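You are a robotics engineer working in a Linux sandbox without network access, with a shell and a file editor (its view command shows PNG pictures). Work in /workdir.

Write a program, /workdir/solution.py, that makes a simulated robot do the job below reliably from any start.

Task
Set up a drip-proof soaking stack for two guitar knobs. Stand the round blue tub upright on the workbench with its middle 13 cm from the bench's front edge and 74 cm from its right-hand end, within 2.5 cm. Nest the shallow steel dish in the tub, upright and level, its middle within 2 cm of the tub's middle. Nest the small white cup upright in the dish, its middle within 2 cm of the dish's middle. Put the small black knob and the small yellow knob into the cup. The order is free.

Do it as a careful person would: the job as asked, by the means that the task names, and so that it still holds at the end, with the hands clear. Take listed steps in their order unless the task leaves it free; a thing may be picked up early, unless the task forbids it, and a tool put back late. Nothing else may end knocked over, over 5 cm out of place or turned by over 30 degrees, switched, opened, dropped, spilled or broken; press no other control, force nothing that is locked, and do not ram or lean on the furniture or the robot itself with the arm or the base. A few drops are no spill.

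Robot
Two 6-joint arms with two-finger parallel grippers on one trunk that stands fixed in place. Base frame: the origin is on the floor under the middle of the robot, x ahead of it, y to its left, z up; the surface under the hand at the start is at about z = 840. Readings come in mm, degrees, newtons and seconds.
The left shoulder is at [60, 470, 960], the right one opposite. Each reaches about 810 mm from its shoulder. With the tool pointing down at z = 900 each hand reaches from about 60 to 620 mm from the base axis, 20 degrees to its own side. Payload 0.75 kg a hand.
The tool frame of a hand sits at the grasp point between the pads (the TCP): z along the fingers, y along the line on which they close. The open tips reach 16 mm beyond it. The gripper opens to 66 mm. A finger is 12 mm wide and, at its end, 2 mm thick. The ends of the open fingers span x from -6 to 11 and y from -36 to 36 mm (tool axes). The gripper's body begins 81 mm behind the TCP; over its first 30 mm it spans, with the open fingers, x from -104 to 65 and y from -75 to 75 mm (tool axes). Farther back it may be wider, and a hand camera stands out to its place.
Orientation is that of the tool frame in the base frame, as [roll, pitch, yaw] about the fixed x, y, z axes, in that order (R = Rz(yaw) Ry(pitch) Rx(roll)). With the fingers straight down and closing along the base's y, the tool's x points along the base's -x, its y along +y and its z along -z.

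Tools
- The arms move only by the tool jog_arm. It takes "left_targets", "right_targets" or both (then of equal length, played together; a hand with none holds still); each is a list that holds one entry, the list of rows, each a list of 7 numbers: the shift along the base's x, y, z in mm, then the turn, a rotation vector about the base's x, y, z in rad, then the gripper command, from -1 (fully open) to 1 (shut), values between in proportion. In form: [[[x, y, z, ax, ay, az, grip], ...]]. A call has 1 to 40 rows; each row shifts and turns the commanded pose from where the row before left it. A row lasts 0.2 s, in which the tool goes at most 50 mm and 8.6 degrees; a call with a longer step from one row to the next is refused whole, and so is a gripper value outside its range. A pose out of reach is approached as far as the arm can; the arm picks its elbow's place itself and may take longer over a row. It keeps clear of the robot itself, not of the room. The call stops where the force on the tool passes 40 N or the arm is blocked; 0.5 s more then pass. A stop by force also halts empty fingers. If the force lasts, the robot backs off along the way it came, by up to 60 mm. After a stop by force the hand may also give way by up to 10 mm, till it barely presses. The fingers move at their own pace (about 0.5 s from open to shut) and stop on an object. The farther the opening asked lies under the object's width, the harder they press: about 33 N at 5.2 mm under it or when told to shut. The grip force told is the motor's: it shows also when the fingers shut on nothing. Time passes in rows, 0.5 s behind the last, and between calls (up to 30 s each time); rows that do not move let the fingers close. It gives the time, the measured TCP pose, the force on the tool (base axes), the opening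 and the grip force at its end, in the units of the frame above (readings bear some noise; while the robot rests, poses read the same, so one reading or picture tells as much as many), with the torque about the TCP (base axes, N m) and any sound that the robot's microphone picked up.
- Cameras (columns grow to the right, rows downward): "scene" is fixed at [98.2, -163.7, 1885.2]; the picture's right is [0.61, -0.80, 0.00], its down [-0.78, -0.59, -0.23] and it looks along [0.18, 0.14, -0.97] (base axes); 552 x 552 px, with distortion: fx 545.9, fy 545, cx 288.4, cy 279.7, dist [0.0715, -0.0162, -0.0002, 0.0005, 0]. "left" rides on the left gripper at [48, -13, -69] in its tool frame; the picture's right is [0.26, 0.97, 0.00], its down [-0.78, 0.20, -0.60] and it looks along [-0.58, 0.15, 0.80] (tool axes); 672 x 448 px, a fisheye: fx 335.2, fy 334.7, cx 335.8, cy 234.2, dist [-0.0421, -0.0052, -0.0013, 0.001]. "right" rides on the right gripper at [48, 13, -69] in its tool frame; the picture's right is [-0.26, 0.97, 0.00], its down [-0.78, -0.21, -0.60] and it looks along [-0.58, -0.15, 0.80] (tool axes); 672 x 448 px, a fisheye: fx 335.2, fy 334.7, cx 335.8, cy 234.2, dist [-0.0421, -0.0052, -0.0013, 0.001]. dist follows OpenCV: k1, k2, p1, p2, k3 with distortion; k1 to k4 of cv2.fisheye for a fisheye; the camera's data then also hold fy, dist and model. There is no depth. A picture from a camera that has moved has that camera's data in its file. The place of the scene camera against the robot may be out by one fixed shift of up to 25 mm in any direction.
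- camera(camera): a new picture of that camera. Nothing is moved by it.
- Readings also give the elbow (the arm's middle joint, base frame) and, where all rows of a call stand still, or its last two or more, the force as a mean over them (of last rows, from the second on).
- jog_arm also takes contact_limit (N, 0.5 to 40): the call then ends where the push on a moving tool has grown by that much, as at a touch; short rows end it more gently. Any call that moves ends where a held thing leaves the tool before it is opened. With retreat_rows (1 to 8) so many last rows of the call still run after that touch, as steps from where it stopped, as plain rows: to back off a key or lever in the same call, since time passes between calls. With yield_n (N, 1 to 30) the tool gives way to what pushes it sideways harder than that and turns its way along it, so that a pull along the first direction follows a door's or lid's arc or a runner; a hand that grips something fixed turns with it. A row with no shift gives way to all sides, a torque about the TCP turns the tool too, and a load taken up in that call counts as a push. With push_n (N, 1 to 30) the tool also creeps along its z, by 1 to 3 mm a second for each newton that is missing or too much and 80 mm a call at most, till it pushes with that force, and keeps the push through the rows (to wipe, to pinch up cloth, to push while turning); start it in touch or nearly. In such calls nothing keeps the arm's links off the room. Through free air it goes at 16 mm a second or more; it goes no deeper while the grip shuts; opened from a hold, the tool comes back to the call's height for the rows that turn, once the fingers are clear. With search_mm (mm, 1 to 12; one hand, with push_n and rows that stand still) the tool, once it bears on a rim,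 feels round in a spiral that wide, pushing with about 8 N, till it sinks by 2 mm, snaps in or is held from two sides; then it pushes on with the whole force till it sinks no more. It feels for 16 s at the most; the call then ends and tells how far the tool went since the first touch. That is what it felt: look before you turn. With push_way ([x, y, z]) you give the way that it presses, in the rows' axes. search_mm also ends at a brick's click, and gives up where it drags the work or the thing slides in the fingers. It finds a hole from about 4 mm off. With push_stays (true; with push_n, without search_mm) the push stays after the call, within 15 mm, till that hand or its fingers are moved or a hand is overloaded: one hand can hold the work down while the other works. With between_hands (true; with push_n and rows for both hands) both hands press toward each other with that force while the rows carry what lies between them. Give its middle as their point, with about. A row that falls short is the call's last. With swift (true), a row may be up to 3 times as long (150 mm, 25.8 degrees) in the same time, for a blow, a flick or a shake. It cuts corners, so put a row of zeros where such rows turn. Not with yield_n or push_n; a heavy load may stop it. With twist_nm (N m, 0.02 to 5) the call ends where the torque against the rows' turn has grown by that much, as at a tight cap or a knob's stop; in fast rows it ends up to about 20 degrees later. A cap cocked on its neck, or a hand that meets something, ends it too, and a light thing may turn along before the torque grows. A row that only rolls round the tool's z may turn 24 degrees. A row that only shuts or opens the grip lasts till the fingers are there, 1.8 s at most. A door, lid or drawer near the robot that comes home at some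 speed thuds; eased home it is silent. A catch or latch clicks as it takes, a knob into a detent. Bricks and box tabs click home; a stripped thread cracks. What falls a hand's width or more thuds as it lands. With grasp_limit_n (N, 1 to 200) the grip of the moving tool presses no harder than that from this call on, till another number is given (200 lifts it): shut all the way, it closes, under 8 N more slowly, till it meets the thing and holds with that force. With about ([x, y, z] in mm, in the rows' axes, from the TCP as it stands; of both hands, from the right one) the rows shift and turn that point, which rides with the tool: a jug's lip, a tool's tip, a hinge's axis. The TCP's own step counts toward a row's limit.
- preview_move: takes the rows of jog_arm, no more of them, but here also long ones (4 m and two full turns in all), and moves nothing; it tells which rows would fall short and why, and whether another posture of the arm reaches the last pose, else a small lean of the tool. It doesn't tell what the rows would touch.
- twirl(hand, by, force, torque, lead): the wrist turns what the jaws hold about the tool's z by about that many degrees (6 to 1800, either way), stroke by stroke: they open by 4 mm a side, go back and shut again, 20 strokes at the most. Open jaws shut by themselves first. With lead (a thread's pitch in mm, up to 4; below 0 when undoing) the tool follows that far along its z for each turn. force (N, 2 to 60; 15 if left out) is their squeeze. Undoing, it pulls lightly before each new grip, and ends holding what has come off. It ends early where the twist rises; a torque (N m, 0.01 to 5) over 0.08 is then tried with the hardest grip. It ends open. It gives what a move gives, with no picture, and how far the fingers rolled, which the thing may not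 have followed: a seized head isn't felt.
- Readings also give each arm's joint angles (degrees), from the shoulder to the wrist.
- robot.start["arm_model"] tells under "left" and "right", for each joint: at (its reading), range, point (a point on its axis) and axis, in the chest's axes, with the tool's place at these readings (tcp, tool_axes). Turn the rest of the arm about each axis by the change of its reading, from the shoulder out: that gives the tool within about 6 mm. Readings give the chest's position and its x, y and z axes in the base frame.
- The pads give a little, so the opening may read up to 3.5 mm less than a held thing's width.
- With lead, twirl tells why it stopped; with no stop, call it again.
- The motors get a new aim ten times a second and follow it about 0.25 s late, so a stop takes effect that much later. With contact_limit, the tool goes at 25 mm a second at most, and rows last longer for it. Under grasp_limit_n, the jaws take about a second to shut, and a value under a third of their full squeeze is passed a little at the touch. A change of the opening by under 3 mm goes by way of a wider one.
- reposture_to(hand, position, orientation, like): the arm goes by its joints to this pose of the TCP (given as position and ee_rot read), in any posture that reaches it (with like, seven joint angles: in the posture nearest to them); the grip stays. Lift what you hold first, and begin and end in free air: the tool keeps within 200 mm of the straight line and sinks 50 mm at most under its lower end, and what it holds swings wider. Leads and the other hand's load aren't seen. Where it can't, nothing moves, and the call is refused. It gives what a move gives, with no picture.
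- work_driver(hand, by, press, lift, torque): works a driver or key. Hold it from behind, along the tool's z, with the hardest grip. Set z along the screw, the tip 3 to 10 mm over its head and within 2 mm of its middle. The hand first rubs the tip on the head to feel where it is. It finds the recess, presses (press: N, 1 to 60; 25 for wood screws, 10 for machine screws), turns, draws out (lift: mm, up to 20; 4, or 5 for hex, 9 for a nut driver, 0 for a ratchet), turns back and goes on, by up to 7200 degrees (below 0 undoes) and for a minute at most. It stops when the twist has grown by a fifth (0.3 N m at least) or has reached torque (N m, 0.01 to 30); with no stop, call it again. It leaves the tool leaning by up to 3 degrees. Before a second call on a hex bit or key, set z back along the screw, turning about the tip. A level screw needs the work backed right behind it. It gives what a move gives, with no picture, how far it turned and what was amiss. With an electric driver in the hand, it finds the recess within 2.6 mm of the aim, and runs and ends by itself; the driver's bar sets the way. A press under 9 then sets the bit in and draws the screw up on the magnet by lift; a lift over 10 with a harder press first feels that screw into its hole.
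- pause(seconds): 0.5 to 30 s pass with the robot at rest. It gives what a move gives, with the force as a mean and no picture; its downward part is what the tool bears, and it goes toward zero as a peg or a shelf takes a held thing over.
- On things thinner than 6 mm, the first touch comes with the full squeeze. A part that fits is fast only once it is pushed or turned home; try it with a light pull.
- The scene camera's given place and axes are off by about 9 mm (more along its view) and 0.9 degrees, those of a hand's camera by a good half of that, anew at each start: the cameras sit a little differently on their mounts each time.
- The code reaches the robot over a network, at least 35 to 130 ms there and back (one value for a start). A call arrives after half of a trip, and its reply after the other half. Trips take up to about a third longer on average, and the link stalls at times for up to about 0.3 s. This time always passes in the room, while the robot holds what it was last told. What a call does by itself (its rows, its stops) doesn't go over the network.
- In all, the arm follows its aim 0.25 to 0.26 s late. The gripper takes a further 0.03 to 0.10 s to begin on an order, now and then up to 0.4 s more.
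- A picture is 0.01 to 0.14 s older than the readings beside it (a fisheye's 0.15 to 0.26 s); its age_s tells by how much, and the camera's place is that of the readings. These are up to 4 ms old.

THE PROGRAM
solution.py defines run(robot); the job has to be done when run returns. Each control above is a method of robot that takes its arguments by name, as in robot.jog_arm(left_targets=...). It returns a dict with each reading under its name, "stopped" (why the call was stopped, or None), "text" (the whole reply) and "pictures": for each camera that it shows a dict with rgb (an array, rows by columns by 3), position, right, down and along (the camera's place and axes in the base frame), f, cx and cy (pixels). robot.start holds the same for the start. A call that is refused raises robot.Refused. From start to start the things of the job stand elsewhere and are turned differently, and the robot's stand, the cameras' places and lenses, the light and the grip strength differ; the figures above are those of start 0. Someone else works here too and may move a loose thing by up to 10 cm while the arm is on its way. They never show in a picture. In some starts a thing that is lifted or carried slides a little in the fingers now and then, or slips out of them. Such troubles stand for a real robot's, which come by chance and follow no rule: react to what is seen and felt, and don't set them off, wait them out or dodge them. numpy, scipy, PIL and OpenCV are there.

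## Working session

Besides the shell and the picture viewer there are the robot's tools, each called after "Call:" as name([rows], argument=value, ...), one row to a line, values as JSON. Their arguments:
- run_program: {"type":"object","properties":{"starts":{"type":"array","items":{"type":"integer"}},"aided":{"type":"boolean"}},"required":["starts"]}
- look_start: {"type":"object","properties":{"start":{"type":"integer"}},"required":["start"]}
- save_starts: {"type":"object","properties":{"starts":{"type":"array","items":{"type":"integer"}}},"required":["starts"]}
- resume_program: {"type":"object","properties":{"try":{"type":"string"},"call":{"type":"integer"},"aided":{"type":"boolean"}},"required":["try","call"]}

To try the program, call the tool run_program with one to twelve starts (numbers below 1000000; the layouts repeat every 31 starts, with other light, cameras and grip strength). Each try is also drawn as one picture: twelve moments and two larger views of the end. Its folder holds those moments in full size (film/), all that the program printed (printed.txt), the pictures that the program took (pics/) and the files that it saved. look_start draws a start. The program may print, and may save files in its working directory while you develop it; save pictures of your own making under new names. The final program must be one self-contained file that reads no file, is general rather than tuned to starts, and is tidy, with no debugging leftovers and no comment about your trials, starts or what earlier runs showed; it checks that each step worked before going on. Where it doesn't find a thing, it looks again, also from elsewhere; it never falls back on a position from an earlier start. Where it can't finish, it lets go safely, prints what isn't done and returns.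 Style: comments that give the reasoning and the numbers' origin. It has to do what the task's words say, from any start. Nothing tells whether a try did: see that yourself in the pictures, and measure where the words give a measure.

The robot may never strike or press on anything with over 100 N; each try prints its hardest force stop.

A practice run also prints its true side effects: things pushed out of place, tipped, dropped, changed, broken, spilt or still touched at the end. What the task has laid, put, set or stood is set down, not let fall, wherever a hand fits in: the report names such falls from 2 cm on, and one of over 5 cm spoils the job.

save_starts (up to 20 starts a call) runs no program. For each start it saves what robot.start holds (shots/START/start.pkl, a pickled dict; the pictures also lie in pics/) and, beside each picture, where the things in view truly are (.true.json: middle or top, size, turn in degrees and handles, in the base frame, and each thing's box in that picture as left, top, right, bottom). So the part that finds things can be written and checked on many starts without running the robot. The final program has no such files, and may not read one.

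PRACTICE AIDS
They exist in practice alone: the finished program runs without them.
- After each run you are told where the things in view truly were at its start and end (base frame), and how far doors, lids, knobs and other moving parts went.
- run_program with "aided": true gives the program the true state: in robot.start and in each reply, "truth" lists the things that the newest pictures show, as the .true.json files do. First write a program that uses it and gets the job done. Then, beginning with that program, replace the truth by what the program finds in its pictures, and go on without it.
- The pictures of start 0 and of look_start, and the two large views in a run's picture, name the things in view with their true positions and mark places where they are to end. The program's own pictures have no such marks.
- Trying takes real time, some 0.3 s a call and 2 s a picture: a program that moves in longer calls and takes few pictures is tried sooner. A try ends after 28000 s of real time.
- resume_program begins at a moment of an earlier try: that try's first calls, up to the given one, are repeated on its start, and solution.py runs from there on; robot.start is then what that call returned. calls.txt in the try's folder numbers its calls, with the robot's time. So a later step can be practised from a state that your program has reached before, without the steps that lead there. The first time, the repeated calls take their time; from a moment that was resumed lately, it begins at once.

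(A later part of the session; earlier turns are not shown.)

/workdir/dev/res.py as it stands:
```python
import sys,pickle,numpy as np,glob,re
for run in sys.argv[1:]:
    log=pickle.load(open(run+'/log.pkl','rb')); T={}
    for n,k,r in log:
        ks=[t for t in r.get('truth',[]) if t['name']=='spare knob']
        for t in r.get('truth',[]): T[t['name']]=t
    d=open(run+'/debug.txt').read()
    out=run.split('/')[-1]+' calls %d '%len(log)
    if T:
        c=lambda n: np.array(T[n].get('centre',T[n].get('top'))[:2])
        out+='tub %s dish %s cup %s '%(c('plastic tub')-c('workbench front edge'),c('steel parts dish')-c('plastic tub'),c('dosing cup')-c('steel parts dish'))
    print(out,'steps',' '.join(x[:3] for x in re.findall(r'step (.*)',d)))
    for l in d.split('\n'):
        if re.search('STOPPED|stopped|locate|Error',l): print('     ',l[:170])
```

Call:
run_program(starts=[100,101,102,103,104,105,106,107,108,109,110,111], aided=true)

```text
start 100: the program ran to its end; ended at 412 s after 165 calls; force stops 0; side effects: none; picture: runs/013_start100/film.png
truly, at the start (base frame, mm): plastic tub middle [287.0, 221.0, 875.0], turned 178.0 degrees; workbench front edge top [325.0, -70.0, 840.0], turned -90.0 degrees; steel parts dish middle [385.0, -261.0, 852.0], turned 161.0 degrees; floor tub top [287.0, 221.0, 844.0], turned 178.0 degrees; dosing cup middle [232.0, -270.0, 868.0], turned -78.0 degrees; parts dish top [385.0, -261.0, 844.0], turned 161.0 degrees; spare knob middle [254.0, -495.0, 846.0], turned -158.0 degrees; spare knob middle [221.0, -448.0, 846.0], turned -94.0 degrees; masking tape scrap middle [520.0, 405.0, 841.0]; cross screwdriver middle [520.0, 250.0, 852.0], turned -86.0 degrees; masking tape scrap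 middle [595.0, 395.0, 841.0]; spare fretboard middle [520.0, -310.0, 843.0], turned -88.0 degrees
truly, at the end (base frame, mm): plastic tub middle [320.0, -75.0, 875.0], turned 154.0 degrees; workbench front edge top [325.0, -70.0, 840.0], turned -90.0 degrees; steel parts dish middle [322.0, -77.0, 856.0], turned -155.0 degrees; floor tub top [320.0, -75.0, 844.0], turned 154.0 degrees; dosing cup middle [323.0, -77.0, 876.0], turned -71.0 degrees; parts dish top [322.0, -77.0, 848.0], turned -155.0 degrees; masking tape scrap middle [520.0, 405.0, 841.0]; spare fretboard middle [520.0, -310.0, 843.0], turned -88.0 degrees; pliers middle [522.0, -650.0, 848.0], turned -100.0 degrees; fret file middle [588.0, -480.0, 845.0], turned -86.0 degrees; cross screwdriver middle [520.0, 250.0, 852.0], turned -86.0 degrees; masking tape scrap middle [595.0, 395.0, 841.0]; wire clipping middle [569.0, 274.0, 841.0], turned -115.0 degrees; rubber stamp middle [670.0, -420.0, 879.0], turned -90.0 degrees; wire clipping middle [574.0, 221.0, 841.0], turned 70.0 degrees; job card middle [635.0, -290.0, 840.0]
truly, parts that move: top tool cabinet drawer slides from 0 (shut) to 365 (open) mm: 0 at the start, 0 to 0 on the way, 0 at the end; second tool cabinet drawer slides from 0 (shut) to 365 (open) mm: 0 at the start, 0 to 0 on the way, 0 at the end
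the right hand was stopped: stopped in row 10 (right hand): the held thing left the tool; the commanded pose is now the measured one
cpu 72 s

start 101: the program ran to its end; ended at 340 s after 138 calls; force stops 0; side effects: none; picture: runs/013_start101/film.png
truly, at the start (base frame, mm): plastic tub middle [330.0, 331.0, 875.0], turned 83.0 degrees; workbench front edge top [375.0, 30.0, 840.0], turned -90.0 degrees; steel parts dish middle [416.0, -212.0, 852.0], turned 34.0 degrees; floor tub top [330.0, 331.0, 844.0], turned 83.0 degrees; dosing cup middle [297.0, -198.0, 868.0], turned 2.0 degrees; parts dish top [416.0, -212.0, 844.0], turned 34.0 degrees; spare knob middle [395.0, -320.0, 846.0], turned -97.0 degrees; spare knob middle [264.0, -317.0, 846.0], turned 86.0 degrees; spare fretboard middle [570.0, -210.0, 843.0], turned -88.0 degrees; felt polishing pad middle [610.0, 150.0, 863.0], turned -90.0 degrees; polish tin middle [590.0, 230.0, 850.0], turned -90.0 degrees; fret brush middle [665.0, 60.0, 857.0], turned -20.0 degrees; string winder middle [652.0, -29.0, 848.0], turned -65.0 degrees; used potentiometer middle [652.0, 183.0, 854.0], turned -60.0 degrees
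truly, at the end (base frame, mm): plastic tub middle [377.0, 25.0, 875.0], turned 81.0 degrees; workbench front edge top [375.0, 30.0, 840.0], turned -90.0 degrees; steel parts dish middle [379.0, 25.0, 856.0], turned 55.0 degrees; floor tub top [377.0, 25.0, 844.0], turned 81.0 degrees; dosing cup middle [382.0, 27.0, 876.0], turned 6.0 degrees; parts dish top [379.0, 25.0, 848.0], turned 55.0 degrees; spare knob middle [384.0, 30.0, 871.0], turned -72.0 degrees; spare knob middle [383.0, 27.0, 858.0], turned 97.0 degrees; masking tape scrap middle [570.0, 505.0, 841.0]; pliers middle [572.0, -550.0, 848.0], turned -100.0 degrees; cross screwdriver middle [570.0, 350.0, 852.0], turned -86.0 degrees; wire clipping middle [619.0, 374.0, 841.0], turned -115.0 degrees; masking tape scrap middle [645.0, 495.0, 841.0]; fret file middle [638.0, -380.0, 845.0], turned -86.0 degrees; spare fretboard middle [570.0, -210.0, 843.0], turned -88.0 degrees; polish tin middle [590.0, 230.0, 850.0], turned -90.0 degrees
truly, parts that move: ground wire turns from 0 (shut) to 12 (open) degrees: 3.9 at the start, 3.9 to 3.9 on the way, 3.9 at the end; top tool cabinet drawer slides from 0 (shut) to 365 (open) mm: 0 at the start, 0 to 0 on the way, 0 at the end; second tool cabinet drawer slides from 0 (shut) to 365 (open) mm: 0 at the start, 0 to 0 on the way, 0 at the end
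cpu 62 s

start 102: the program ran to its end; ended at 353 s after 139 calls; force stops 0; side effects: none; picture: runs/013_start102/film.png
truly, at the start (base frame, mm): plastic tub middle [362.0, 134.0, 875.0], turned 8.0 degrees; workbench front edge top [325.0, -70.0, 840.0], turned -90.0 degrees; steel parts dish middle [399.0, -281.0, 852.0], turned 178.0 degrees; floor tub top [362.0, 134.0, 844.0], turned 8.0 degrees; dosing cup middle [280.0, -286.0, 868.0], turned -12.0 degrees; parts dish top [399.0, -281.0, 844.0], turned 178.0 degrees; spare knob middle [222.0, -277.0, 846.0], turned 56.0 degrees; spare knob middle [347.0, -362.0, 846.0], turned -126.0 degrees; masking tape scrap middle [520.0, 405.0, 841.0]; spare fretboard middle [520.0, -310.0, 843.0], turned -88.0 degrees; cross screwdriver middle [520.0, 250.0, 852.0], turned -86.0 degrees; masking tape scrap middle [595.0, 395.0, 841.0]; wire clipping middle [574.0, 320.0, 841.0], turned -70.0 degrees
truly, at the end (base frame, mm): plastic tub middle [318.0, -81.0, 875.0], turned 1.0 degrees; workbench front edge top [325.0, -70.0, 840.0], turned -90.0 degrees; steel parts dish middle [317.0, -82.0, 856.0], turned -175.0 degrees; floor tub top [318.0, -81.0, 844.0], turned 1.0 degrees; dosing cup middle [317.0, -80.0, 876.0], turned 6.0 degrees; parts dish top [317.0, -82.0, 848.0], turned -175.0 degrees; spare knob middle [318.0, -79.0, 871.0], turned 133.0 degrees; masking tape scrap middle [520.0, 405.0, 841.0]; spare fretboard middle [520.0, -310.0, 843.0], turned -88.0 degrees; pliers middle [522.0, -650.0, 848.0], turned -100.0 degrees; fret file middle [588.0, -480.0, 845.0], turned -86.0 degrees; cross screwdriver middle [520.0, 250.0, 852.0], turned -86.0 degrees; masking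 tape scrap middle [595.0, 395.0, 841.0]; wire clipping middle [574.0, 320.0, 841.0], turned -70.0 degrees; wire clipping middle [569.0, 274.0, 841.0], turned -115.0 degrees; rubber stamp middle [670.0, -420.0, 879.0], turned -90.0 degrees
truly, parts that move: top tool cabinet drawer slides from 0 (shut) to 365 (open) mm: 0 at the start, 0 to 0 on the way, 0 at the end; second tool cabinet drawer slides from 0 (shut) to 365 (open) mm: 0 at the start, 0 to 0 on the way, 0 at the end
the tub slipped out of the fingers
cpu 71 s

start 103: the program ran to its end; ended at 320 s after 131 calls; force stops 0; side effects: none; picture: runs/013_start103/film.png
truly, at the start (base frame, mm): plastic tub middle [385.0, 196.0, 875.0], turned 179.0 degrees; workbench front edge top [325.0, -20.0, 840.0], turned -90.0 degrees; steel parts dish middle [408.0, -200.0, 852.0], turned -168.0 degrees; floor tub top [385.0, 196.0, 844.0], turned 179.0 degrees; dosing cup middle [271.0, -318.0, 868.0], turned -109.0 degrees; parts dish top [408.0, -200.0, 844.0], turned -168.0 degrees; spare knob middle [445.0, -372.0, 846.0], turned 15.0 degrees; spare knob middle [248.0, -410.0, 846.0], turned -30.0 degrees; masking tape scrap middle [520.0, 455.0, 841.0]; cross screwdriver middle [520.0, 300.0, 852.0], turned -86.0 degrees; masking tape scrap middle [595.0, 445.0, 841.0]; spare fretboard middle [520.0, -260.0, 843.0], turned -88.0 degrees
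truly, at the end (base frame, mm): plastic tub middle [319.0, -22.0, 875.0], turned 158.0 degrees; workbench front edge top [325.0, -20.0, 840.0], turned -90.0 degrees; steel parts dish middle [319.0, -25.0, 856.0], turned -147.0 degrees; floor tub top [319.0, -22.0, 844.0], turned 158.0 degrees; dosing cup middle [322.0, -25.0, 876.0], turned -86.0 degrees; parts dish top [319.0, -25.0, 848.0], turned -147.0 degrees; spare knob middle [320.0, -25.0, 871.0], turned 59.0 degrees; spare knob middle [322.0, -25.0, 858.0], turned 12.0 degrees; masking tape scrap middle [520.0, 455.0, 841.0]; pliers middle [522.0, -600.0, 848.0], turned -100.0 degrees; cross screwdriver middle [520.0, 300.0, 852.0], turned -86.0 degrees; fret file middle [588.0, -430.0, 845.0], turned -86.0 degrees; masking tape scrap middle [595.0, 445.0, 841.0]; spare fretboard middle [520.0, -260.0, 843.0], turned -88.0 degrees; rubber stamp middle [670.0, -370.0, 879.0], turned -90.0 degrees; wiring jig middle [640.0, 315.0, 860.0], turned -90.0 degrees
truly, parts that move: cleaner start button slides from 0 (shut) to 2 (open) mm: -0 at the start, -0 to -0 on the way, -0 at the end; ground wire turns from 0 (shut) to 12 (open) degrees: 3.9 at the start, 3.9 to 3.9 on the way, 3.9 at the end
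the cup has been moved
cpu 69 s

start 104: the program ran to its end; ended at 384 s after 156 calls; force stops 0; side effects: none; picture: runs/013_start104/film.png
truly, at the start (base frame, mm): plastic tub middle [299.0, 268.0, 875.0], turned 9.0 degrees; workbench front edge top [325.0, -20.0, 840.0], turned -90.0 degrees; steel parts dish middle [399.0, -299.0, 852.0], turned 10.0 degrees; floor tub top [299.0, 268.0, 844.0], turned 9.0 degrees; dosing cup middle [272.0, -223.0, 868.0], turned 119.0 degrees; parts dish top [399.0, -299.0, 844.0], turned 10.0 degrees; spare knob middle [379.0, -397.0, 846.0], turned -75.0 degrees; spare knob middle [233.0, -364.0, 846.0], turned -14.0 degrees; felt polishing pad middle [560.0, 100.0, 863.0], turned -90.0 degrees; spare fretboard middle [520.0, -260.0, 843.0], turned -88.0 degrees; polish tin middle [540.0, 180.0, 850.0], turned -90.0 degrees; fret brush middle [615.0, 10.0, 857.0], turned -20.0 degrees; string winder middle [602.0, -79.0, 848.0], turned -65.0 degrees; used potentiometer middle [602.0, 133.0, 854.0], turned -60.0 degrees; fret file middle [588.0, -430.0, 845.0], turned -86.0 degrees; cross screwdriver middle [520.0, 300.0, 852.0], turned -86.0 degrees
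truly, at the end (base frame, mm): plastic tub middle [322.0, -25.0, 875.0], turned -22.0 degrees; workbench front edge top [325.0, -20.0, 840.0], turned -90.0 degrees; steel parts dish middle [319.0, -26.0, 856.0], turned 47.0 degrees; floor tub top [322.0, -25.0, 844.0], turned -22.0 degrees; dosing cup middle [320.0, -26.0, 876.0], turned 130.0 degrees; parts dish top [319.0, -26.0, 848.0], turned 47.0 degrees; spare knob middle [319.0, -25.0, 871.0], turned -48.0 degrees; masking tape scrap middle [520.0, 455.0, 841.0]; pliers middle [522.0, -600.0, 848.0], turned -100.0 degrees; cross screwdriver middle [520.0, 300.0, 852.0], turned -86.0 degrees; fret file middle [588.0, -430.0, 845.0], turned -86.0 degrees; masking tape scrap middle [595.0, 445.0, 841.0]; spare fretboard middle [520.0, -260.0, 843.0], turned -88.0 degrees; wire clipping middle [569.0, 324.0, 841.0], turned -115.0 degrees; rubber stamp middle [670.0, -370.0, 879.0], turned -90.0 degrees; wiring jig middle [640.0, 315.0, 860.0], turned -90.0 degrees
truly, parts that move: second tool cabinet drawer slides from 0 (shut) to 365 (open) mm: 0 at the start, 0 to 0 on the way, 0 at the end
cpu 68 s

start 105: the program ran to its end; ended at 322 s after 126 calls; force stops 0; side effects: none; picture: runs/013_start105/film.png
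truly, at the start (base frame, mm): plastic tub middle [346.0, 245.0, 875.0], turned -166.0 degrees; workbench front edge top [325.0, -20.0, 840.0], turned -90.0 degrees; steel parts dish middle [390.0, -229.0, 852.0], turned 122.0 degrees; floor tub top [346.0, 245.0, 844.0], turned -166.0 degrees; dosing cup middle [276.0, -228.0, 868.0], turned 100.0 degrees; parts dish top [390.0, -229.0, 844.0], turned 122.0 degrees; spare knob middle [350.0, -419.0, 846.0], turned -140.0 degrees; spare knob middle [237.0, -323.0, 846.0], turned 168.0 degrees; spare fretboard middle [520.0, -260.0, 843.0], turned -88.0 degrees; fret file middle [588.0, -430.0, 845.0], turned -86.0 degrees; job card middle [635.0, -240.0, 840.0]; felt polishing pad middle [560.0, 100.0, 863.0], turned -90.0 degrees; rubber stamp middle [670.0, -370.0, 879.0], turned -90.0 degrees; polish tin middle [540.0, 180.0, 850.0], turned -90.0 degrees; pliers middle [522.0, -600.0, 848.0], turned -100.0 degrees; string winder middle [602.0, -79.0, 848.0], turned -65.0 degrees
truly, at the end (base frame, mm): plastic tub middle [334.0, -18.0, 875.0], turned 175.0 degrees; workbench front edge top [325.0, -20.0, 840.0], turned -90.0 degrees; steel parts dish middle [330.0, -19.0, 856.0], turned 148.0 degrees; floor tub top [334.0, -18.0, 844.0], turned 175.0 degrees; dosing cup middle [331.0, -18.0, 876.0], turned 111.0 degrees; parts dish top [330.0, -19.0, 848.0], turned 148.0 degrees; spare knob middle [331.0, -18.0, 871.0], turned -91.0 degrees; masking tape scrap middle [520.0, 455.0, 841.0]; pliers middle [522.0, -600.0, 848.0], turned -100.0 degrees; cross screwdriver middle [520.0, 300.0, 852.0], turned -86.0 degrees; fret file middle [588.0, -430.0, 845.0], turned -86.0 degrees; masking tape scrap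 middle [595.0, 445.0, 841.0]; spare fretboard middle [520.0, -260.0, 843.0], turned -88.0 degrees; wire clipping middle [574.0, 271.0, 841.0], turned 70.0 degrees; rubber stamp middle [670.0, -370.0, 879.0], turned -90.0 degrees; wiring jig middle [640.0, 315.0, 860.0], turned -90.0 degrees
cpu 62 s

start 106: the program ran to its end; ended at 313 s after 124 calls; force stops 0; side effects: none; picture: runs/013_start106/film.png
truly, at the start (base frame, mm): plastic tub middle [315.0, 261.0, 875.0], turned 176.0 degrees; workbench front edge top [325.0, 30.0, 840.0], turned -90.0 degrees; steel parts dish middle [384.0, -154.0, 852.0], turned 95.0 degrees; floor tub top [315.0, 261.0, 844.0], turned 176.0 degrees; dosing cup middle [246.0, -290.0, 868.0], turned 105.0 degrees; parts dish top [384.0, -154.0, 844.0], turned 95.0 degrees; spare knob middle [225.0, -375.0, 846.0], turned 90.0 degrees; spare knob middle [320.0, -239.0, 846.0], turned 122.0 degrees; spare fretboard middle [520.0, -210.0, 843.0], turned -88.0 degrees; fret file middle [588.0, -380.0, 845.0], turned -86.0 degrees; pliers middle [522.0, -550.0, 848.0], turned -100.0 degrees; felt polishing pad middle [560.0, 150.0, 863.0], turned -90.0 degrees; rubber stamp middle [670.0, -320.0, 879.0], turned -90.0 degrees; polish tin middle [540.0, 230.0, 850.0], turned -90.0 degrees; string winder middle [602.0, -29.0, 848.0], turned -65.0 degrees; fret brush middle [615.0, 60.0, 857.0], turned -20.0 degrees
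truly, at the end (base frame, mm): plastic tub middle [326.0, 26.0, 875.0], turned 159.0 degrees; workbench front edge top [325.0, 30.0, 840.0], turned -90.0 degrees; steel parts dish middle [326.0, 25.0, 856.0], turned 117.0 degrees; floor tub top [326.0, 26.0, 844.0], turned 159.0 degrees; dosing cup middle [327.0, 24.0, 876.0], turned 117.0 degrees; parts dish top [326.0, 25.0, 848.0], turned 117.0 degrees; spare knob middle [326.0, 20.0, 871.0], turned 89.0 degrees; spare knob middle [328.0, 23.0, 858.0], turned 128.0 degrees; pliers middle [522.0, -550.0, 848.0], turned -100.0 degrees; masking tape scrap middle [520.0, 505.0, 841.0]; cross screwdriver middle [520.0, 350.0, 852.0], turned -86.0 degrees; masking tape scrap middle [595.0, 495.0, 841.0]; fret file middle [588.0, -380.0, 845.0], turned -86.0 degrees; spare fretboard middle [520.0, -210.0, 843.0], turned -88.0 degrees; polish tin middle [540.0, 230.0, 850.0], turned -90.0 degrees; wiring jig middle [640.0, 365.0, 860.0], turned -90.0 degrees
truly, parts that move: ground wire turns from 0 (shut) to 12 (open) degrees: 3.9 at the start, 3.9 to 3.9 on the way, 3.9 at the end; second tool cabinet drawer slides from 0 (shut) to 365 (open) mm: 0 at the start, 0 to 0 on the way, 0 at the end
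cpu 61 s

start 107: the program ran to its end; ended at 344 s after 139 calls; force stops 0; side effects: none; picture: runs/013_start107/film.png
truly, at the start (base frame, mm): plastic tub middle [351.0, 281.0, 875.0], turned 171.0 degrees; workbench front edge top [375.0, -20.0, 840.0], turned -90.0 degrees; steel parts dish middle [454.0, -267.0, 852.0], turned 90.0 degrees; floor tub top [351.0, 281.0, 844.0], turned 171.0 degrees; dosing cup middle [334.0, -244.0, 868.0], turned 112.0 degrees; parts dish top [454.0, -267.0, 844.0], turned 90.0 degrees; spare knob middle [371.0, -400.0, 846.0], turned -113.0 degrees; spare knob middle [336.0, -343.0, 846.0], turned 91.0 degrees; masking tape scrap middle [570.0, 455.0, 841.0]; spare fretboard middle [570.0, -260.0, 843.0], turned -88.0 degrees; cross screwdriver middle [570.0, 300.0, 852.0], turned -86.0 degrees
truly, at the end (base frame, mm): plastic tub middle [379.0, -24.0, 875.0], turned 162.0 degrees; workbench front edge top [375.0, -20.0, 840.0], turned -90.0 degrees; steel parts dish middle [376.0, -27.0, 856.0], turned 119.0 degrees; floor tub top [379.0, -24.0, 844.0], turned 162.0 degrees; dosing cup middle [375.0, -26.0, 876.0], turned 126.0 degrees; parts dish top [376.0, -27.0, 848.0], turned 119.0 degrees; spare knob middle [382.0, -27.0, 871.0], turned -77.0 degrees; spare knob middle [377.0, -24.0, 858.0], turned 120.0 degrees; masking tape scrap middle [570.0, 455.0, 841.0]; pliers middle [572.0, -600.0, 848.0], turned -100.0 degrees; cross screwdriver middle [570.0, 300.0, 852.0], turned -86.0 degrees; spare fretboard middle [570.0, -260.0, 843.0], turned -88.0 degrees; fret file middle [638.0, -430.0, 845.0], turned -86.0 degrees; masking tape scrap middle [645.0, 445.0, 841.0]; wire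 clipping middle [619.0, 324.0, 841.0], turned -115.0 degrees; wire clipping middle [624.0, 271.0, 841.0], turned 70.0 degrees
truly, parts that move: ground wire turns from 0 (shut) to 12 (open) degrees: 3.9 at the start, 3.9 to 3.9 on the way, 3.9 at the end
the tub slipped out of the fingers
cpu 68 s

start 108: the program ran to its end; ended at 339 s after 138 calls; force stops 0; side effects: none; picture: runs/013_start108/film.png
truly, at the start (base frame, mm): plastic tub middle [303.0, 331.0, 875.0], turned 88.0 degrees; workbench front edge top [325.0, 30.0, 840.0], turned -90.0 degrees; steel parts dish middle [363.0, -168.0, 852.0], turned 77.0 degrees; floor tub top [303.0, 331.0, 844.0], turned 88.0 degrees; dosing cup middle [240.0, -202.0, 868.0], turned -13.0 degrees; parts dish top [363.0, -168.0, 844.0], turned 77.0 degrees; spare knob middle [388.0, -270.0, 846.0], turned 6.0 degrees; spare knob middle [233.0, -137.0, 846.0], turned 41.0 degrees; spare fretboard middle [520.0, -210.0, 843.0], turned -88.0 degrees; felt polishing pad middle [560.0, 150.0, 863.0], turned -90.0 degrees; polish tin middle [540.0, 230.0, 850.0], turned -90.0 degrees; string winder middle [602.0, -29.0, 848.0], turned -65.0 degrees; fret brush middle [615.0, 60.0, 857.0], turned -20.0 degrees; fret file middle [588.0, -380.0, 845.0], turned -86.0 degrees; job card middle [635.0, -190.0, 840.0]; used potentiometer middle [602.0, 183.0, 854.0], turned -60.0 degrees
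truly, at the end (base frame, mm): plastic tub middle [327.0, 23.0, 875.0], turned 70.0 degrees; steel parts dish middle [324.0, 22.0, 856.0], turned 97.0 degrees; floor tub top [327.0, 23.0, 844.0], turned 70.0 degrees; dosing cup middle [324.0, 22.0, 876.0], turned -7.0 degrees; parts dish top [324.0, 22.0, 848.0], turned 97.0 degrees; spare knob middle [323.0, 22.0, 871.0], turned 38.0 degrees; pliers middle [522.0, -550.0, 848.0], turned -100.0 degrees; masking tape scrap middle [520.0, 505.0, 841.0]; cross screwdriver middle [520.0, 350.0, 852.0], turned -86.0 degrees; wire clipping middle [569.0, 374.0, 841.0], turned -115.0 degrees; masking tape scrap middle [595.0, 495.0, 841.0]; fret file middle [588.0, -380.0, 845.0], turned -86.0 degrees; wire clipping middle [574.0, 321.0, 841.0], turned 70.0 degrees; ground wire middle [647.0, 364.0, 886.0], turned to 3.9 degrees (shut 0.0, open 12.0); spare fretboard middle [520.0, -210.0, 843.0], turned -88.0 degrees; polish tin middle [540.0, 230.0, 850.0], turned -90.0 degrees
truly, parts that move: ground wire turns from 0 (shut) to 12 (open) degrees: 3.9 at the start, 3.9 to 3.9 on the way, 3.9 at the end
the tub slipped out of the fingers
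cpu 66 s

start 109: the program ran to its end; ended at 325 s after 131 calls; force stops 0; side effects: none; picture: runs/013_start109/film.png
truly, at the start (base frame, mm): plastic tub middle [274.0, 189.0, 875.0], turned -87.0 degrees; workbench front edge top [325.0, -20.0, 840.0], turned -90.0 degrees; steel parts dish middle [398.0, -212.0, 852.0], turned 159.0 degrees; floor tub top [274.0, 189.0, 844.0], turned -87.0 degrees; dosing cup middle [233.0, -175.0, 868.0], turned 143.0 degrees; parts dish top [398.0, -212.0, 844.0], turned 159.0 degrees; spare knob middle [293.0, -430.0, 846.0], turned -45.0 degrees; spare knob middle [403.0, -305.0, 846.0], turned 8.0 degrees; felt polishing pad middle [560.0, 100.0, 863.0], turned -90.0 degrees; polish tin middle [540.0, 180.0, 850.0], turned -90.0 degrees; spare fretboard middle [520.0, -260.0, 843.0], turned -88.0 degrees; fret brush middle [615.0, 10.0, 857.0], turned -20.0 degrees; used potentiometer middle [602.0, 133.0, 854.0], turned -60.0 degrees; string winder middle [602.0, -79.0, 848.0], turned -65.0 degrees; cross screwdriver middle [520.0, 300.0, 852.0], turned -86.0 degrees; fret file middle [588.0, -430.0, 845.0], turned -86.0 degrees
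truly, at the end (base frame, mm): plastic tub middle [317.0, -25.0, 875.0], turned -100.0 degrees; workbench front edge top [325.0, -20.0, 840.0], turned -90.0 degrees; steel parts dish middle [319.0, -27.0, 856.0], turned 178.0 degrees; floor tub top [317.0, -25.0, 844.0], turned -100.0 degrees; dosing cup middle [321.0, -26.0, 876.0], turned 139.0 degrees; parts dish top [319.0, -27.0, 848.0], turned 178.0 degrees; spare knob middle [320.0, -23.0, 871.0], turned 6.0 degrees; masking tape scrap middle [520.0, 455.0, 841.0]; pliers middle [522.0, -600.0, 848.0], turned -100.0 degrees; cross screwdriver middle [520.0, 300.0, 852.0], turned -86.0 degrees; fret file middle [588.0, -430.0, 845.0], turned -86.0 degrees; masking tape scrap middle [595.0, 445.0, 841.0]; spare fretboard middle [520.0, -260.0, 843.0], turned -88.0 degrees; ground wire middle [647.0, 314.0, 886.0], turned to 3.9 degrees (shut 0.0, open 12.0); wiring jig middle [640.0, 315.0, 860.0], turned -90.0 degrees; rubber stamp middle [670.0, -370.0, 879.0], turned -90.0 degrees
truly, parts that move: ground wire turns from 0 (shut) to 12 (open) degrees: 3.9 at the start, 3.9 to 3.9 on the way, 3.9 at the end; top tool cabinet drawer slides from 0 (shut) to 365 (open) mm: 0 at the start, 0 to 0 on the way, 0 at the end; second tool cabinet drawer slides from 0 (shut) to 365 (open) mm: 0 at the start, 0 to 0 on the way, 0 at the end
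cpu 65 s

start 110: the program ran to its end; ended at 316 s after 126 calls; force stops 0; side effects: none; picture: runs/013_start110/film.png
truly, at the start (base frame, mm): plastic tub middle [419.0, 235.0, 875.0], turned 170.0 degrees; workbench front edge top [375.0, -20.0, 840.0], turned -90.0 degrees; steel parts dish middle [434.0, -245.0, 852.0], turned 145.0 degrees; floor tub top [419.0, 235.0, 844.0], turned 170.0 degrees; dosing cup middle [315.0, -251.0, 868.0], turned -177.0 degrees; parts dish top [434.0, -245.0, 844.0], turned 145.0 degrees; spare knob middle [444.0, -340.0, 846.0], turned 180.0 degrees; spare knob middle [308.0, -348.0, 846.0], turned 145.0 degrees; felt polishing pad middle [610.0, 100.0, 863.0], turned -90.0 degrees; polish tin middle [590.0, 180.0, 850.0], turned -90.0 degrees; spare fretboard middle [570.0, -260.0, 843.0], turned -88.0 degrees; fret brush middle [665.0, 10.0, 857.0], turned -20.0 degrees; used potentiometer middle [652.0, 133.0, 854.0], turned -60.0 degrees; cross screwdriver middle [570.0, 300.0, 852.0], turned -86.0 degrees; string winder middle [652.0, -79.0, 848.0], turned -65.0 degrees
truly, at the end (base frame, mm): plastic tub middle [369.0, -28.0, 875.0], turned 141.0 degrees; workbench front edge top [375.0, -20.0, 840.0], turned -90.0 degrees; steel parts dish middle [370.0, -30.0, 856.0], turned 145.0 degrees; floor tub top [369.0, -28.0, 844.0], turned 141.0 degrees; dosing cup middle [369.0, -29.0, 876.0], turned -162.0 degrees; parts dish top [370.0, -30.0, 848.0], turned 145.0 degrees; spare knob middle [373.0, -32.0, 871.0], turned 176.0 degrees; spare knob middle [368.0, -28.0, 858.0], turned 173.0 degrees; masking tape scrap middle [570.0, 455.0, 841.0]; pliers middle [572.0, -600.0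, 848.0], turned -100.0 degrees; cross screwdriver middle [570.0, 300.0, 852.0], turned -86.0 degrees; wire clipping middle [624.0, 370.0, 841.0], turned -70.0 degrees; fret file middle [638.0, -430.0, 845.0], turned -86.0 degrees; spare fretboard middle [570.0, -260.0, 843.0], turned -88.0 degrees; masking tape scrap middle [645.0, 445.0, 841.0]; wire clipping middle [619.0, 324.0, 841.0], turned -115.0 degrees
cpu 65 s

start 111: the program ran to its end; ended at 350 s after 140 calls; force stops 0; side effects: none; picture: runs/013_start111/film.png
truly, at the start (base frame, mm): plastic tub middle [304.0, 149.0, 875.0], turned 2.0 degrees; workbench front edge top [325.0, -70.0, 840.0], turned -90.0 degrees; steel parts dish middle [404.0, -296.0, 852.0], turned -95.0 degrees; floor tub top [304.0, 149.0, 844.0], turned 2.0 degrees; dosing cup middle [230.0, -226.0, 868.0], turned -69.0 degrees; parts dish top [404.0, -296.0, 844.0], turned -95.0 degrees; spare knob middle [310.0, -410.0, 846.0], turned -46.0 degrees; spare knob middle [249.0, -475.0, 846.0], turned -61.0 degrees; masking tape scrap middle [520.0, 405.0, 841.0]; cross screwdriver middle [520.0, 250.0, 852.0], turned -86.0 degrees; spare fretboard middle [520.0, -310.0, 843.0], turned -88.0 degrees; masking tape scrap middle [595.0, 395.0, 841.0]; wire clipping middle [574.0, 320.0, 841.0], turned -70.0 degrees
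truly, at the end (base frame, mm): plastic tub middle [324.0, -77.0, 875.0], turned -8.0 degrees; workbench front edge top [325.0, -70.0, 840.0], turned -90.0 degrees; steel parts dish middle [321.0, -77.0, 856.0], turned -62.0 degrees; floor tub top [324.0, -77.0, 844.0], turned -8.0 degrees; dosing cup middle [322.0, -77.0, 876.0], turned -68.0 degrees; parts dish top [321.0, -77.0, 848.0], turned -62.0 degrees; spare knob middle [323.0, -78.0, 871.0], turned -5.0 degrees; masking tape scrap middle [520.0, 405.0, 841.0]; spare fretboard middle [520.0, -310.0, 843.0], turned -88.0 degrees; pliers middle [522.0, -650.0, 848.0], turned -100.0 degrees; fret file middle [588.0, -480.0, 845.0], turned -86.0 degrees; cross screwdriver middle [520.0, 250.0, 852.0], turned -86.0 degrees; masking tape scrap middle [595.0, 395.0, 841.0]; rubber stamp middle [670.0, -420.0, 879.0], turned -90.0 degrees; job card middle [635.0, -290.0, 840.0]; ink pad middle [700.0, -540.0, 848.0], turned -90.0 degrees
truly, parts that move: top tool cabinet drawer slides from 0 (shut) to 365 (open) mm: 0 at the start, 0 to 0 on the way, 0 at the end; ground wire turns from 0 (shut) to 12 (open) degrees: 3.9 at the start, 3.9 to 3.9 on the way, 3.9 at the end; second tool cabinet drawer slides from 0 (shut) to 365 (open) mm: 0 at the start, 0 to 0 on the way, 0 at the end
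the tub slipped out of the fingers
cpu 70 s
```

```bash
cd /workdir; python3 dev/res.py runs/013_*; cat dev/calls.py; cat dev/pics.py
```

```text
013_start100 calls 166 tub [-5. -5.] dish [ 2. -2.] cup [1. 0.]  steps tub tub bla yel dis dis cup
      115 [stopped: stopped in row 10 (right hand): the held thing left the tool; the commanded pose is now the measured one]
      115 STOPPED the right hand was stopped: stopped in row 10 (right hand): the held thing left the tool; the commanded pose is now the measured one
      117 locate dish [ 382.1 -261.5  840. ]
013_start101 calls 139 tub [ 2. -5.] dish [2. 0.] cup [3. 2.]  steps tub bla yel dis cup
       21 locate black knob None
013_start102 calls 140 tub [ -7. -11.] dish [-1. -1.] cup [0. 2.]  steps tub tub bla yel dis cup
       28 STOPPED the tub slipped out of the fingers
       31 locate tub [362.3 134.6 840. ]
013_start103 calls 132 tub [-6. -2.] dish [ 0. -3.] cup [3. 0.]  steps tub bla yel dis cup cup
      107 STOPPED the cup has been moved
013_start104 calls 157 tub [-3. -5.] dish [-3. -1.] cup [1. 0.]  steps tub tub bla yel dis cup
013_start105 calls 127 tub [9. 2.] dish [-4. -1.] cup [1. 1.]  steps tub bla yel dis cup
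013_start106 calls 125 tub [ 1. -4.] dish [ 0. -1.] cup [ 1. -1.]  steps tub bla yel dis cup
013_start107 calls 140 tub [ 4. -4.] dish [-3. -3.] cup [-1.  1.]  steps tub tub bla yel dis cup
       27 STOPPED the tub slipped out of the fingers
       30 locate tub [350.5 282.8 840. ]
013_start108 calls 139 tub [ 2. -7.] dish [-3. -1.] cup [0. 0.]  steps tub tub bla yel dis cup
       28 STOPPED the tub slipped out of the fingers
       31 locate tub [299.4 331.2 840. ]
013_start109 calls 132 tub [-8. -5.] dish [ 2. -2.] cup [2. 1.]  steps tub bla yel dis cup
013_start110 calls 127 tub [-6. -8.] dish [ 1. -2.] cup [-1.  1.]  steps tub bla yel dis cup
013_start111 calls 141 tub [-1. -7.] dish [-3.  0.] cup [1. 0.]  steps tub tub bla yel dis cup
       28 STOPPED the tub slipped out of the fingers
       31 locate tub [304.7 152.4 840. ]
import sys,pickle,numpy as np
log=pickle.load(open(sys.argv[1]+'/log.pkl','rb')); a,b=int(sys.argv[2]),int(sys.argv[3]); N={'plastic tub':'tub','steel parts dish':'dish','dosing cup':'cup','spare knob':'knob'}; last={}
for i,(n,k,r) in enumerate(log):
    T={}
    for t in r.get('truth',[]):
        if t['name'] in N: T.setdefault(N[t['name']],[]).append([int(x) for x in t['centre']]+[t.get('tilt')])
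    ch={k:v for k,v in T.items() if last.get(k)!=v}; last.update(T)
    if not a<=i<=b: continue
    if n=='jog_arm':
        h=[x for x in k if x.endswith('targets')][0][:-8]
        print(i,h[0],len(k[h+'_targets'][0]),r[h+'_position'],'F',np.round(r.get(h+'_mean force',r[h+'_force'])).astype(int).tolist(),'gap',r[h+'_finger_gap'],r[h+'_grasp_force'],r['stopped'] or '',ch or '',[l for l in r['text'].split('\n') if 'sound' in l or 'heard' in l] or '')
    else: print(i,n[:3],ch or '')
import sys,pickle,numpy as np,cv2
log=pickle.load(open(sys.argv[1]+'/log.pkl','rb')); n=int(sys.argv[2]); sc=float(sys.argv[3]); ims=[]
for i in map(int,sys.argv[4:]):
    for p in log[i][2]['pictures'].values():
        im=cv2.resize(p['rgb'][...,::-1],None,fx=sc,fy=sc,interpolation=cv2.INTER_AREA if sc<1 else cv2.INTER_CUBIC); cv2.putText(im,str(i),(5,18),0,0.6,(0,255,0),2); ims.append(im)
while len(ims)%n: ims.append(np.zeros_like(ims[0]))
cv2.imwrite('/workdir/dev/m1.png',np.vstack([np.hstack(ims[k:k+n]) for k in range(0,len(ims),n)]))
```

```bash
cd /workdir && for s in 102 107; do echo == $s; grep -v "reject" runs/013_start$s/debug.txt | awk '$1>=20 && $1<=52' | cut -c1-150; done
```

```text
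== 102
 20 survey [326.8 -75.  840. ] [('tub', (array([362.5, 135.6]), 'llll')), ('dis', (array([ 400.1, -282. ]), 'rrrrr')), ('cup', (array([ 281.3, -287.2]
 20 step tub
 20 plan tub [(17.2, 'right', 63), (16.2, 'right', 63), (22.5, 'left', -48), (21.5, 'left', -48)]
 22       move left 1135 inf [0.  1.5 1.7] first 2.3 W 403
 23   see tub [362.1 136.4 840. ] [0.98, 0.95, 0.58, 1.0]
 25       move left 67 2.5 [ 0.8 -0.5 -0.9] first 1.3 W 343
 26       move left 42 1.5 [-0.7  0.7 -0.5] first 1.1 W 334
 26 pick tub miss [-0.7  0.7 -0.5]
 27 gap 0.0
 28       move left 22 inf [-0.1 -0.5  1.3] first 1.4 W 342
 28 STOPPED the tub slipped out of the fingers
 31       move left 42 inf [-1.2  2.9 -0. ] first 3.1 W 364
 31 locate tub [362.3 134.6 840. ]
 32       move left 516 inf [ 2.3 -1.2  1.1] first 2.8 W 520
 33   see tub [342.4  85.8 840. ] [0.98, 1.0, 0.83, 1.0]
 33   new spot tub was None
 33 step tub
 33 plan tub [(22.1, 'right', 63), (21.1, 'right', 63), (22.5, 'left', -54), (21.5, 'left', -54)]
 34       move left 591 inf [-0.8 -0.4  0.4] first 1.0 W 436
 35   see tub [342.1  85.6 840. ] [0.98, 0.93, 0.6, 1.0]
 37       move left 75 2.5 [ 0.1  0.2 -0.2] first 0.3 W 366
 38       move left 43 1.5 [ 0.2 -0.5 -1.1] first 1.2 W 358
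 38 pick tub miss [ 0.2 -0.5 -1.1]
 39 gap 2.3
 40       move left 23 inf [-0.7  0.4 -1.2] first 1.5 W 366
 41       move left 16 inf [ 1.3 -1.4  0.4] first 1.9 W 372
 42       move left 152 2.5 [-0.5  1.2  0.8] first 1.5 W 492
 43       move left 36 2.5 [ 0.3 -0.5  1. ] first 1.1 W 482
 43 put tub miss [ 0.3 -0.5  1. ]
 45       move left 29 inf [-0.6 -0.9 -0.5] first 1.2 W 483
 46       move left 35 inf [-1.4 -0.1 -0.3] first 1.5 W 496
 47       move left 20 inf [ 0.6 -0.2  0.3] first 0.7 W 504
 48       move left 510 inf [ 1.1 -1.  -2.6] first 3.0 W 417
 49       move right 866 inf [-0.8 -3.8  0.9] first 4.0 W 535
 50   see tub [325.9 -77.1 840. ] [0.99, 1.0, 0.93, 1.0]
 50   see dish [ 400.4 -280.5  840. ] [0.92, 0.97, 1.0, 1.0]
 51       move right 179 inf [-0.3  2.7 -1.6] first 3.2 W 450
 52   see tub [324.1 -77.3 840. ] [0.98, 1.0, 0.39, 1.01]
 52   see dish [ 399.7 -281.9  840. ] [0.93, 1.0, 1.0, 1.0]
 52   see cup [ 281.1 -286.9  840. ] [0.93, 1.0, 1.0, 1.01]
 52   see black knob [ 347.  -361.8  840. ] [0.03, 0.99, 1.0, 201.75, 0.34, 1.0, 1.0]
 52 step black knob
 52 plan black knob [(22.5, 'right', 21), (21.5, 'right', 21), (20.5, 'right', 21)]
== 107
 20 survey [376.1 -23.1 840. ] [('tub', (array([351.1, 282.5]), 'llll')), ('dis', (array([ 453. , -268.5]), 'rrrrr')), ('cup', (array([ 333.1, -244.7]
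 20 step tub
 20 plan tub [(22.5, 'left', -33), (21.5, 'left', -33)]
 21       move left 1059 inf [1.  1.4 0.8] first 1.9 W 335
 22   see tub [351.2 282.1 840. ] [0.98, 1.0, 0.54, 1.0]
 24       move left 77 2.5 [ 0.8  0.4 -0.8] first 1.2 W 259
 25       move left 42 1.5 [ 0.1  0.2 -0.5] first 0.5 W 242
 25 pick tub miss [ 0.1  0.2 -0.5]
 26 gap 0.0
 27       move left 21 inf [-0.8  0.8 -0.6] first 1.3 W 253
 27 STOPPED the tub slipped out of the fingers
 30       move left 44 inf [-0.8  0.9 -0.6] first 1.3 W 282
 30 locate tub [350.5 282.8 840. ]
 31       move left 516 inf [ 1.3 -0.6  1.5] first 2.1 W 506
 32   see tub [383.1 205.3 840. ] [0.99, 1.0, 0.82, 1.0]
 32   new spot tub was None
 32 step tub
 32 plan tub [(22.5, 'left', -39), (21.5, 'left', -39)]
 33       move left 536 inf [-0.1 -0.3 -0.4] first 0.5 W 383
 34   see tub [383.2 206.2 840. ] [0.98, 0.98, 0.6, 0.99]
 36       move left 75 2.5 [ 0.  -1.2  1. ] first 1.6 W 315
 37       move left 44 1.5 [-0.6  1.   0.1] first 1.2 W 304
 37 pick tub miss [-0.6  1.   0.1]
 38 gap 2.2
 39       move left 21 inf [-1.7  0.9 -0.7] first 2.1 W 313
 40       move left 16 inf [ 0.5 -0.5 -1.5] first 1.7 W 320
 42       move left 211 2.5 [ 0.1 -1.7  0.1] first 3.4 W 473
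 44       move left 35 2.5 [-0.2  0.4 -0.3] first 2.9 W 461
 44 put tub miss [-0.2  0.4 -0.3]
 46       move left 31 inf [ 0.8 -1.1  2.5] first 2.9 W 464
 47       move left 32 inf [-0.6  0.4 -3.2] first 3.3 W 477
 48       move left 23 inf [ 0.2 -0.2  0. ] first 0.2 W 485
 49       move left 615 inf [-0.4 -2.5 -1.7] first 3.1 W 417
 50       move right 802 inf [ 0.4 -3.1 -0.1] first 3.1 W 529
 51   see tub [384.5 -19.2 840. ] [0.99, 1.0, 0.94, 1.0]
 51   new spot tub was [375.9 -23.1 840. ]
 51   see dish [ 452.9 -268.8  840. ] [0.9, 1.0, 0.71, 1.01]
 52       move right 211 inf [0.1 1.2 0.2] first 1.2 W 491
```

```bash
cd /workdir && for s in 102 107 108 111; do echo == $s; python3 dev/calls.py runs/013_start$s 20 33 | cut -c1-190; done; echo == 100; python3 dev/calls.py runs/013_start100 108 122 | cut -c1-220;  grep -v "reject" runs/013_start100/debug.txt | awk '$1>=106 && $1<=135' | cut -c1-150
```

```text
== 102
20 cam 
21 l 40 [316.4, 187.2, 991.3] F [-6, 9, -2] gap 65.9 0.0   
22 l 3 [316.5, 186.8, 991.9] F [-6, 8, -2] gap 65.9 0.0   
23 cam 
24 l 3 [316.4, 185.8, 992.0] F [-6, 7, -1] gap 40.1 0.1   
25 l 9 [294.2, 215.5, 936.1] F [9, -11, 0] gap 40.1 0.0  {'tub': [[340, 89, 875, 0]]} 
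26 l 10 [300.0, 208.9, 894.7] F [2, -1, 7] gap 40.1 0.1  {'tub': [[341, 84, 875, 0]]} 
27 l 3 [299.2, 208.7, 893.7] F [1, 1, 5] gap 0.0 24.6   
28 l 7 [300.5, 207.6, 916.4] F [0, -2, -8] gap 0.0 24.7   
29 l 3 [300.8, 207.4, 916.9] F [1, -2, -7] gap 0.0 25.3   
30 l 3 [300.9, 207.3, 917.2] F [3, -2, 1] gap 30.1 0.0   
31 l 6 [299.8, 210.0, 959.0] F [-1, 0, -10] gap 30.1 0.1   
32 l 21 [335.8, 176.1, 1093.7] F [-12, 13, -11] gap 65.8 0.0   
33 cam 
== 107
20 cam 
21 l 40 [305.4, 305.2, 990.2] F [11, -6, 3] gap 66.0 0.1   
22 cam 
23 l 3 [304.9, 305.0, 990.0] F [7, -6, 1] gap 39.9 0.0   
24 l 10 [264.6, 343.0, 936.3] F [11, -8, 2] gap 39.9 0.1  {'tub': [[383, 204, 875, 0]]} 
25 l 10 [272.5, 336.9, 894.8] F [1, 0, 9] gap 39.9 0.0   
26 l 3 [271.9, 337.3, 894.0] F [3, -1, 7] gap 0.0 26.1   
27 l 7 [271.8, 337.6, 914.6] F [0, -2, -12] gap 0.0 25.7   
28 l 3 [272.1, 337.4, 915.1] F [0, -2, -11] gap 0.0 25.2   
29 l 3 [272.0, 337.1, 915.2] F [-1, 2, -2] gap 30.0 0.1   
30 l 6 [271.6, 338.2, 958.5] F [2, 0, -11] gap 30.0 0.1   
31 l 21 [328.3, 250.1, 1094.3] F [-13, 12, -11] gap 65.9 0.0   
32 cam 
33 l 22 [322.6, 226.5, 989.3] F [12, -11, 3] gap 65.9 0.0   
== 108
20 l 17 [336.6, 395.9, 1096.0] F [0, -1, -8] gap 65.9 0.2   
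21 cam 
22 l 25 [262.3, 383.0, 990.5] F [10, -1, 5] gap 65.9 0.0   
23 cam 
24 l 3 [262.2, 383.1, 990.3] F [6, -2, 2] gap 40.1 0.0   
25 l 9 [268.5, 437.2, 936.8] F [0, -1, 7] gap 40.1 0.2  {'tub': [[342, 248, 875, 0]]} 
26 l 10 [271.1, 425.2, 894.6] F [1, 2, 8] gap 40.1 0.2   
27 l 3 [271.1, 424.2, 893.8] F [-1, 2, 7] gap 0.1 25.9   
28 l 7 [272.1, 425.8, 916.0] F [1, -1, -11] gap 0.1 25.9   
29 l 3 [272.4, 425.9, 916.4] F [2, -1, -10] gap 0.1 25.4   
30 l 3 [272.5, 425.9, 917.0] F [2, -1, -9] gap 30.0 0.1   
31 l 6 [272.0, 425.7, 958.8] F [1, 1, -10] gap 30.0 0.1   
32 l 19 [279.3, 294.6, 1089.1] F [-8, 8, -9] gap 66.0 0.0   
33 cam 
== 111
20 cam 
21 l 40 [293.5, 178.6, 990.8] F [-6, 10, -2] gap 66.0 0.0   
22 l 4 [292.0, 175.7, 988.8] F [-7, 11, -3] gap 66.0 0.0   
23 cam 
24 l 3 [292.8, 175.6, 989.3] F [-7, 10, -3] gap 40.3 0.1   
25 l 11 [243.2, 238.8, 937.9] F [10, -10, 0] gap 40.3 0.0  {'tub': [[309, 88, 875, 0]]} 
26 l 10 [248.2, 230.4, 896.1] F [1, -1, 7] gap 40.3 0.0   
27 l 3 [248.0, 230.6, 895.8] F [0, -1, 5] gap 0.0 25.9   
28 l 7 [249.6, 230.9, 917.4] F [1, -2, -10] gap 0.0 25.8   
29 l 3 [249.8, 230.6, 917.9] F [1, -2, -10] gap 0.0 26.1   
30 l 3 [249.9, 230.2, 918.0] F [1, -4, 2] gap 30.0 0.0   
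31 l 6 [251.1, 232.7, 960.5] F [1, -1, -9] gap 30.0 0.0   
32 l 21 [265.0, 148.4, 1096.5] F [-9, 16, -10] gap 65.9 0.1   
33 cam 
== 100
108 r 6 [365.6, -277.8, 928.9] F [0, 1, 6] gap 65.7 0.0   
109 cam 
110 r 3 [365.7, -278.6, 926.9] F [-1, 0, 4] gap 25.5 0.0   
111 r 7 [338.8, -289.2, 890.3] F [12, 6, -3] gap 25.5 0.1   
112 r 8 [341.5, -287.9, 866.0] F [1, 1, 7] gap 25.5 0.1   
113 r 3 [342.3, -287.8, 865.5] F [2, 3, 8] gap 6.7 32.9  {'dish': [[385, -262, 852, 0]]} 
114 r 7 [342.7, -286.4, 887.1] F [2, 0, -8] gap 3.9 32.8  {'dish': [[383, -263, 862, 16]]} 
115 r 10 [341.1, -286.6, 983.5] F [2, 2, -9] gap 0.0 25.8 stopped in row 10 (right hand): the held thing left the tool; the commanded pose is now the measured one {'dish': [[317, -306, 852, 0]]} 
116 r 3 [341.0, -286.7, 983.4] F [4, 3, 4] gap 0.0 26.2   
117 r 3 [341.0, -286.7, 983.3] F [2, 2, 2] gap 15.9 0.0   
118 r 22 [371.7, -246.2, 1043.5] F [-13, -10, -8] gap 65.8 0.1   
119 cam 
120 r 23 [299.6, -321.6, 958.1] F [10, 8, 2] gap 65.8 0.1   
121 r 6 [297.7, -320.2, 926.9] F [-1, 1, 7] gap 65.8 0.1   
122 cam 
106   see dish [ 385.2 -260.2  840. ] [0.93, 1.0, 0.5, 1.0]
106   see cup [ 232.1 -268.9  840. ] [0.91, 1.0, 1.0, 1.0]
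106    in cup yellow knob 14 area 193.5 of 1253.25
106 step dish
106 plan dish [(15.4, 'right', 33), (14.4, 'right', 33)]
107       move right 591 inf [0.2 0.3 0. ] first 0.4 W 384
108       move right 31 inf [ 0.3 -0.3  0.4] first 0.6 W 368
109   see dish [ 385.2 -259.4  840. ] [0.93, 1.0, 0.99, 0.99]
111       move right 48 2.5 [1.  0.9 0.7] first 1.5 W 325
112       move right 26 1.5 [-0.1 -0.1  1.3] first 1.3 W 320
112 pick dish miss [-0.1 -0.1  1.3]
113 gap 6.7
114       move right 19 inf [1.2 1.3 2.4] first 3.0 W 327
115 [stopped: stopped in row 10 (right hand): the held thing left the tool; the commanded pose is now the measured one]
115 STOPPED the right hand was stopped: stopped in row 10 (right hand): the held thing left the tool; the commanded pose is now the measured one
117 locate dish [ 382.1 -261.5  840. ]
118       move right 542 inf [-0.5 -0.2 -0.9] first 1.0 W 509
119   see dish [ 318.1 -304.6  840. ] [0.92, 1.0, 0.74, 1.0]
119   new spot dish was None
119 step dish
119 plan dish [(15.4, 'right', 33), (14.4, 'right', 33)]
120       move right 557 inf [ 1.3 -0.3 -1.3] first 1.9 W 317
121       move right 30 inf [-0.6  1.4 -1.3] first 2.0 W 299
122   see dish [ 317.5 -304.7  840. ] [0.91, 1.0, 0.99, 0.99]
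122   see cup [ 230.7 -268.1  840. ] [0.81, 0.95, 0.82, 1.0]
124       move right 47 2.5 [-0.8 -1.2  1.9] first 2.3 W 253
125       move right 27 1.5 [-0.1  1.   0.5] first 1.1 W 245
125 pick dish miss [-0.1  1.   0.5]
126 gap 6.7
127       move right 20 inf [1.8 1.4 1.9] first 2.9 W 254
128       move right 100 inf [-2.6 -2.6 -3.3] first 4.9 W 316
129       move right 187 inf [2.2 1.1 0.8] first 2.5 W 434
130   see cup [ 229.8 -270.   840. ] [0.79, 0.78, 0.57, 0.95]
131       move right 111 inf [-1.  -0.9  0.3] first 1.4 W 537
132   see tub [325.3 -70.5 840. ] [0.96, 0.91, 0.44, 1.0]
132   see cup [ 231.9 -269.   840. ] [0.8, 0.74, 0.79, 1.01]
133       move right 120 inf [ 0.  -1.2  0.5] first 1.3 W 455
135       move right 83 2.0 [-0.2 -1.  -1.6] first 2.2 W 420
```

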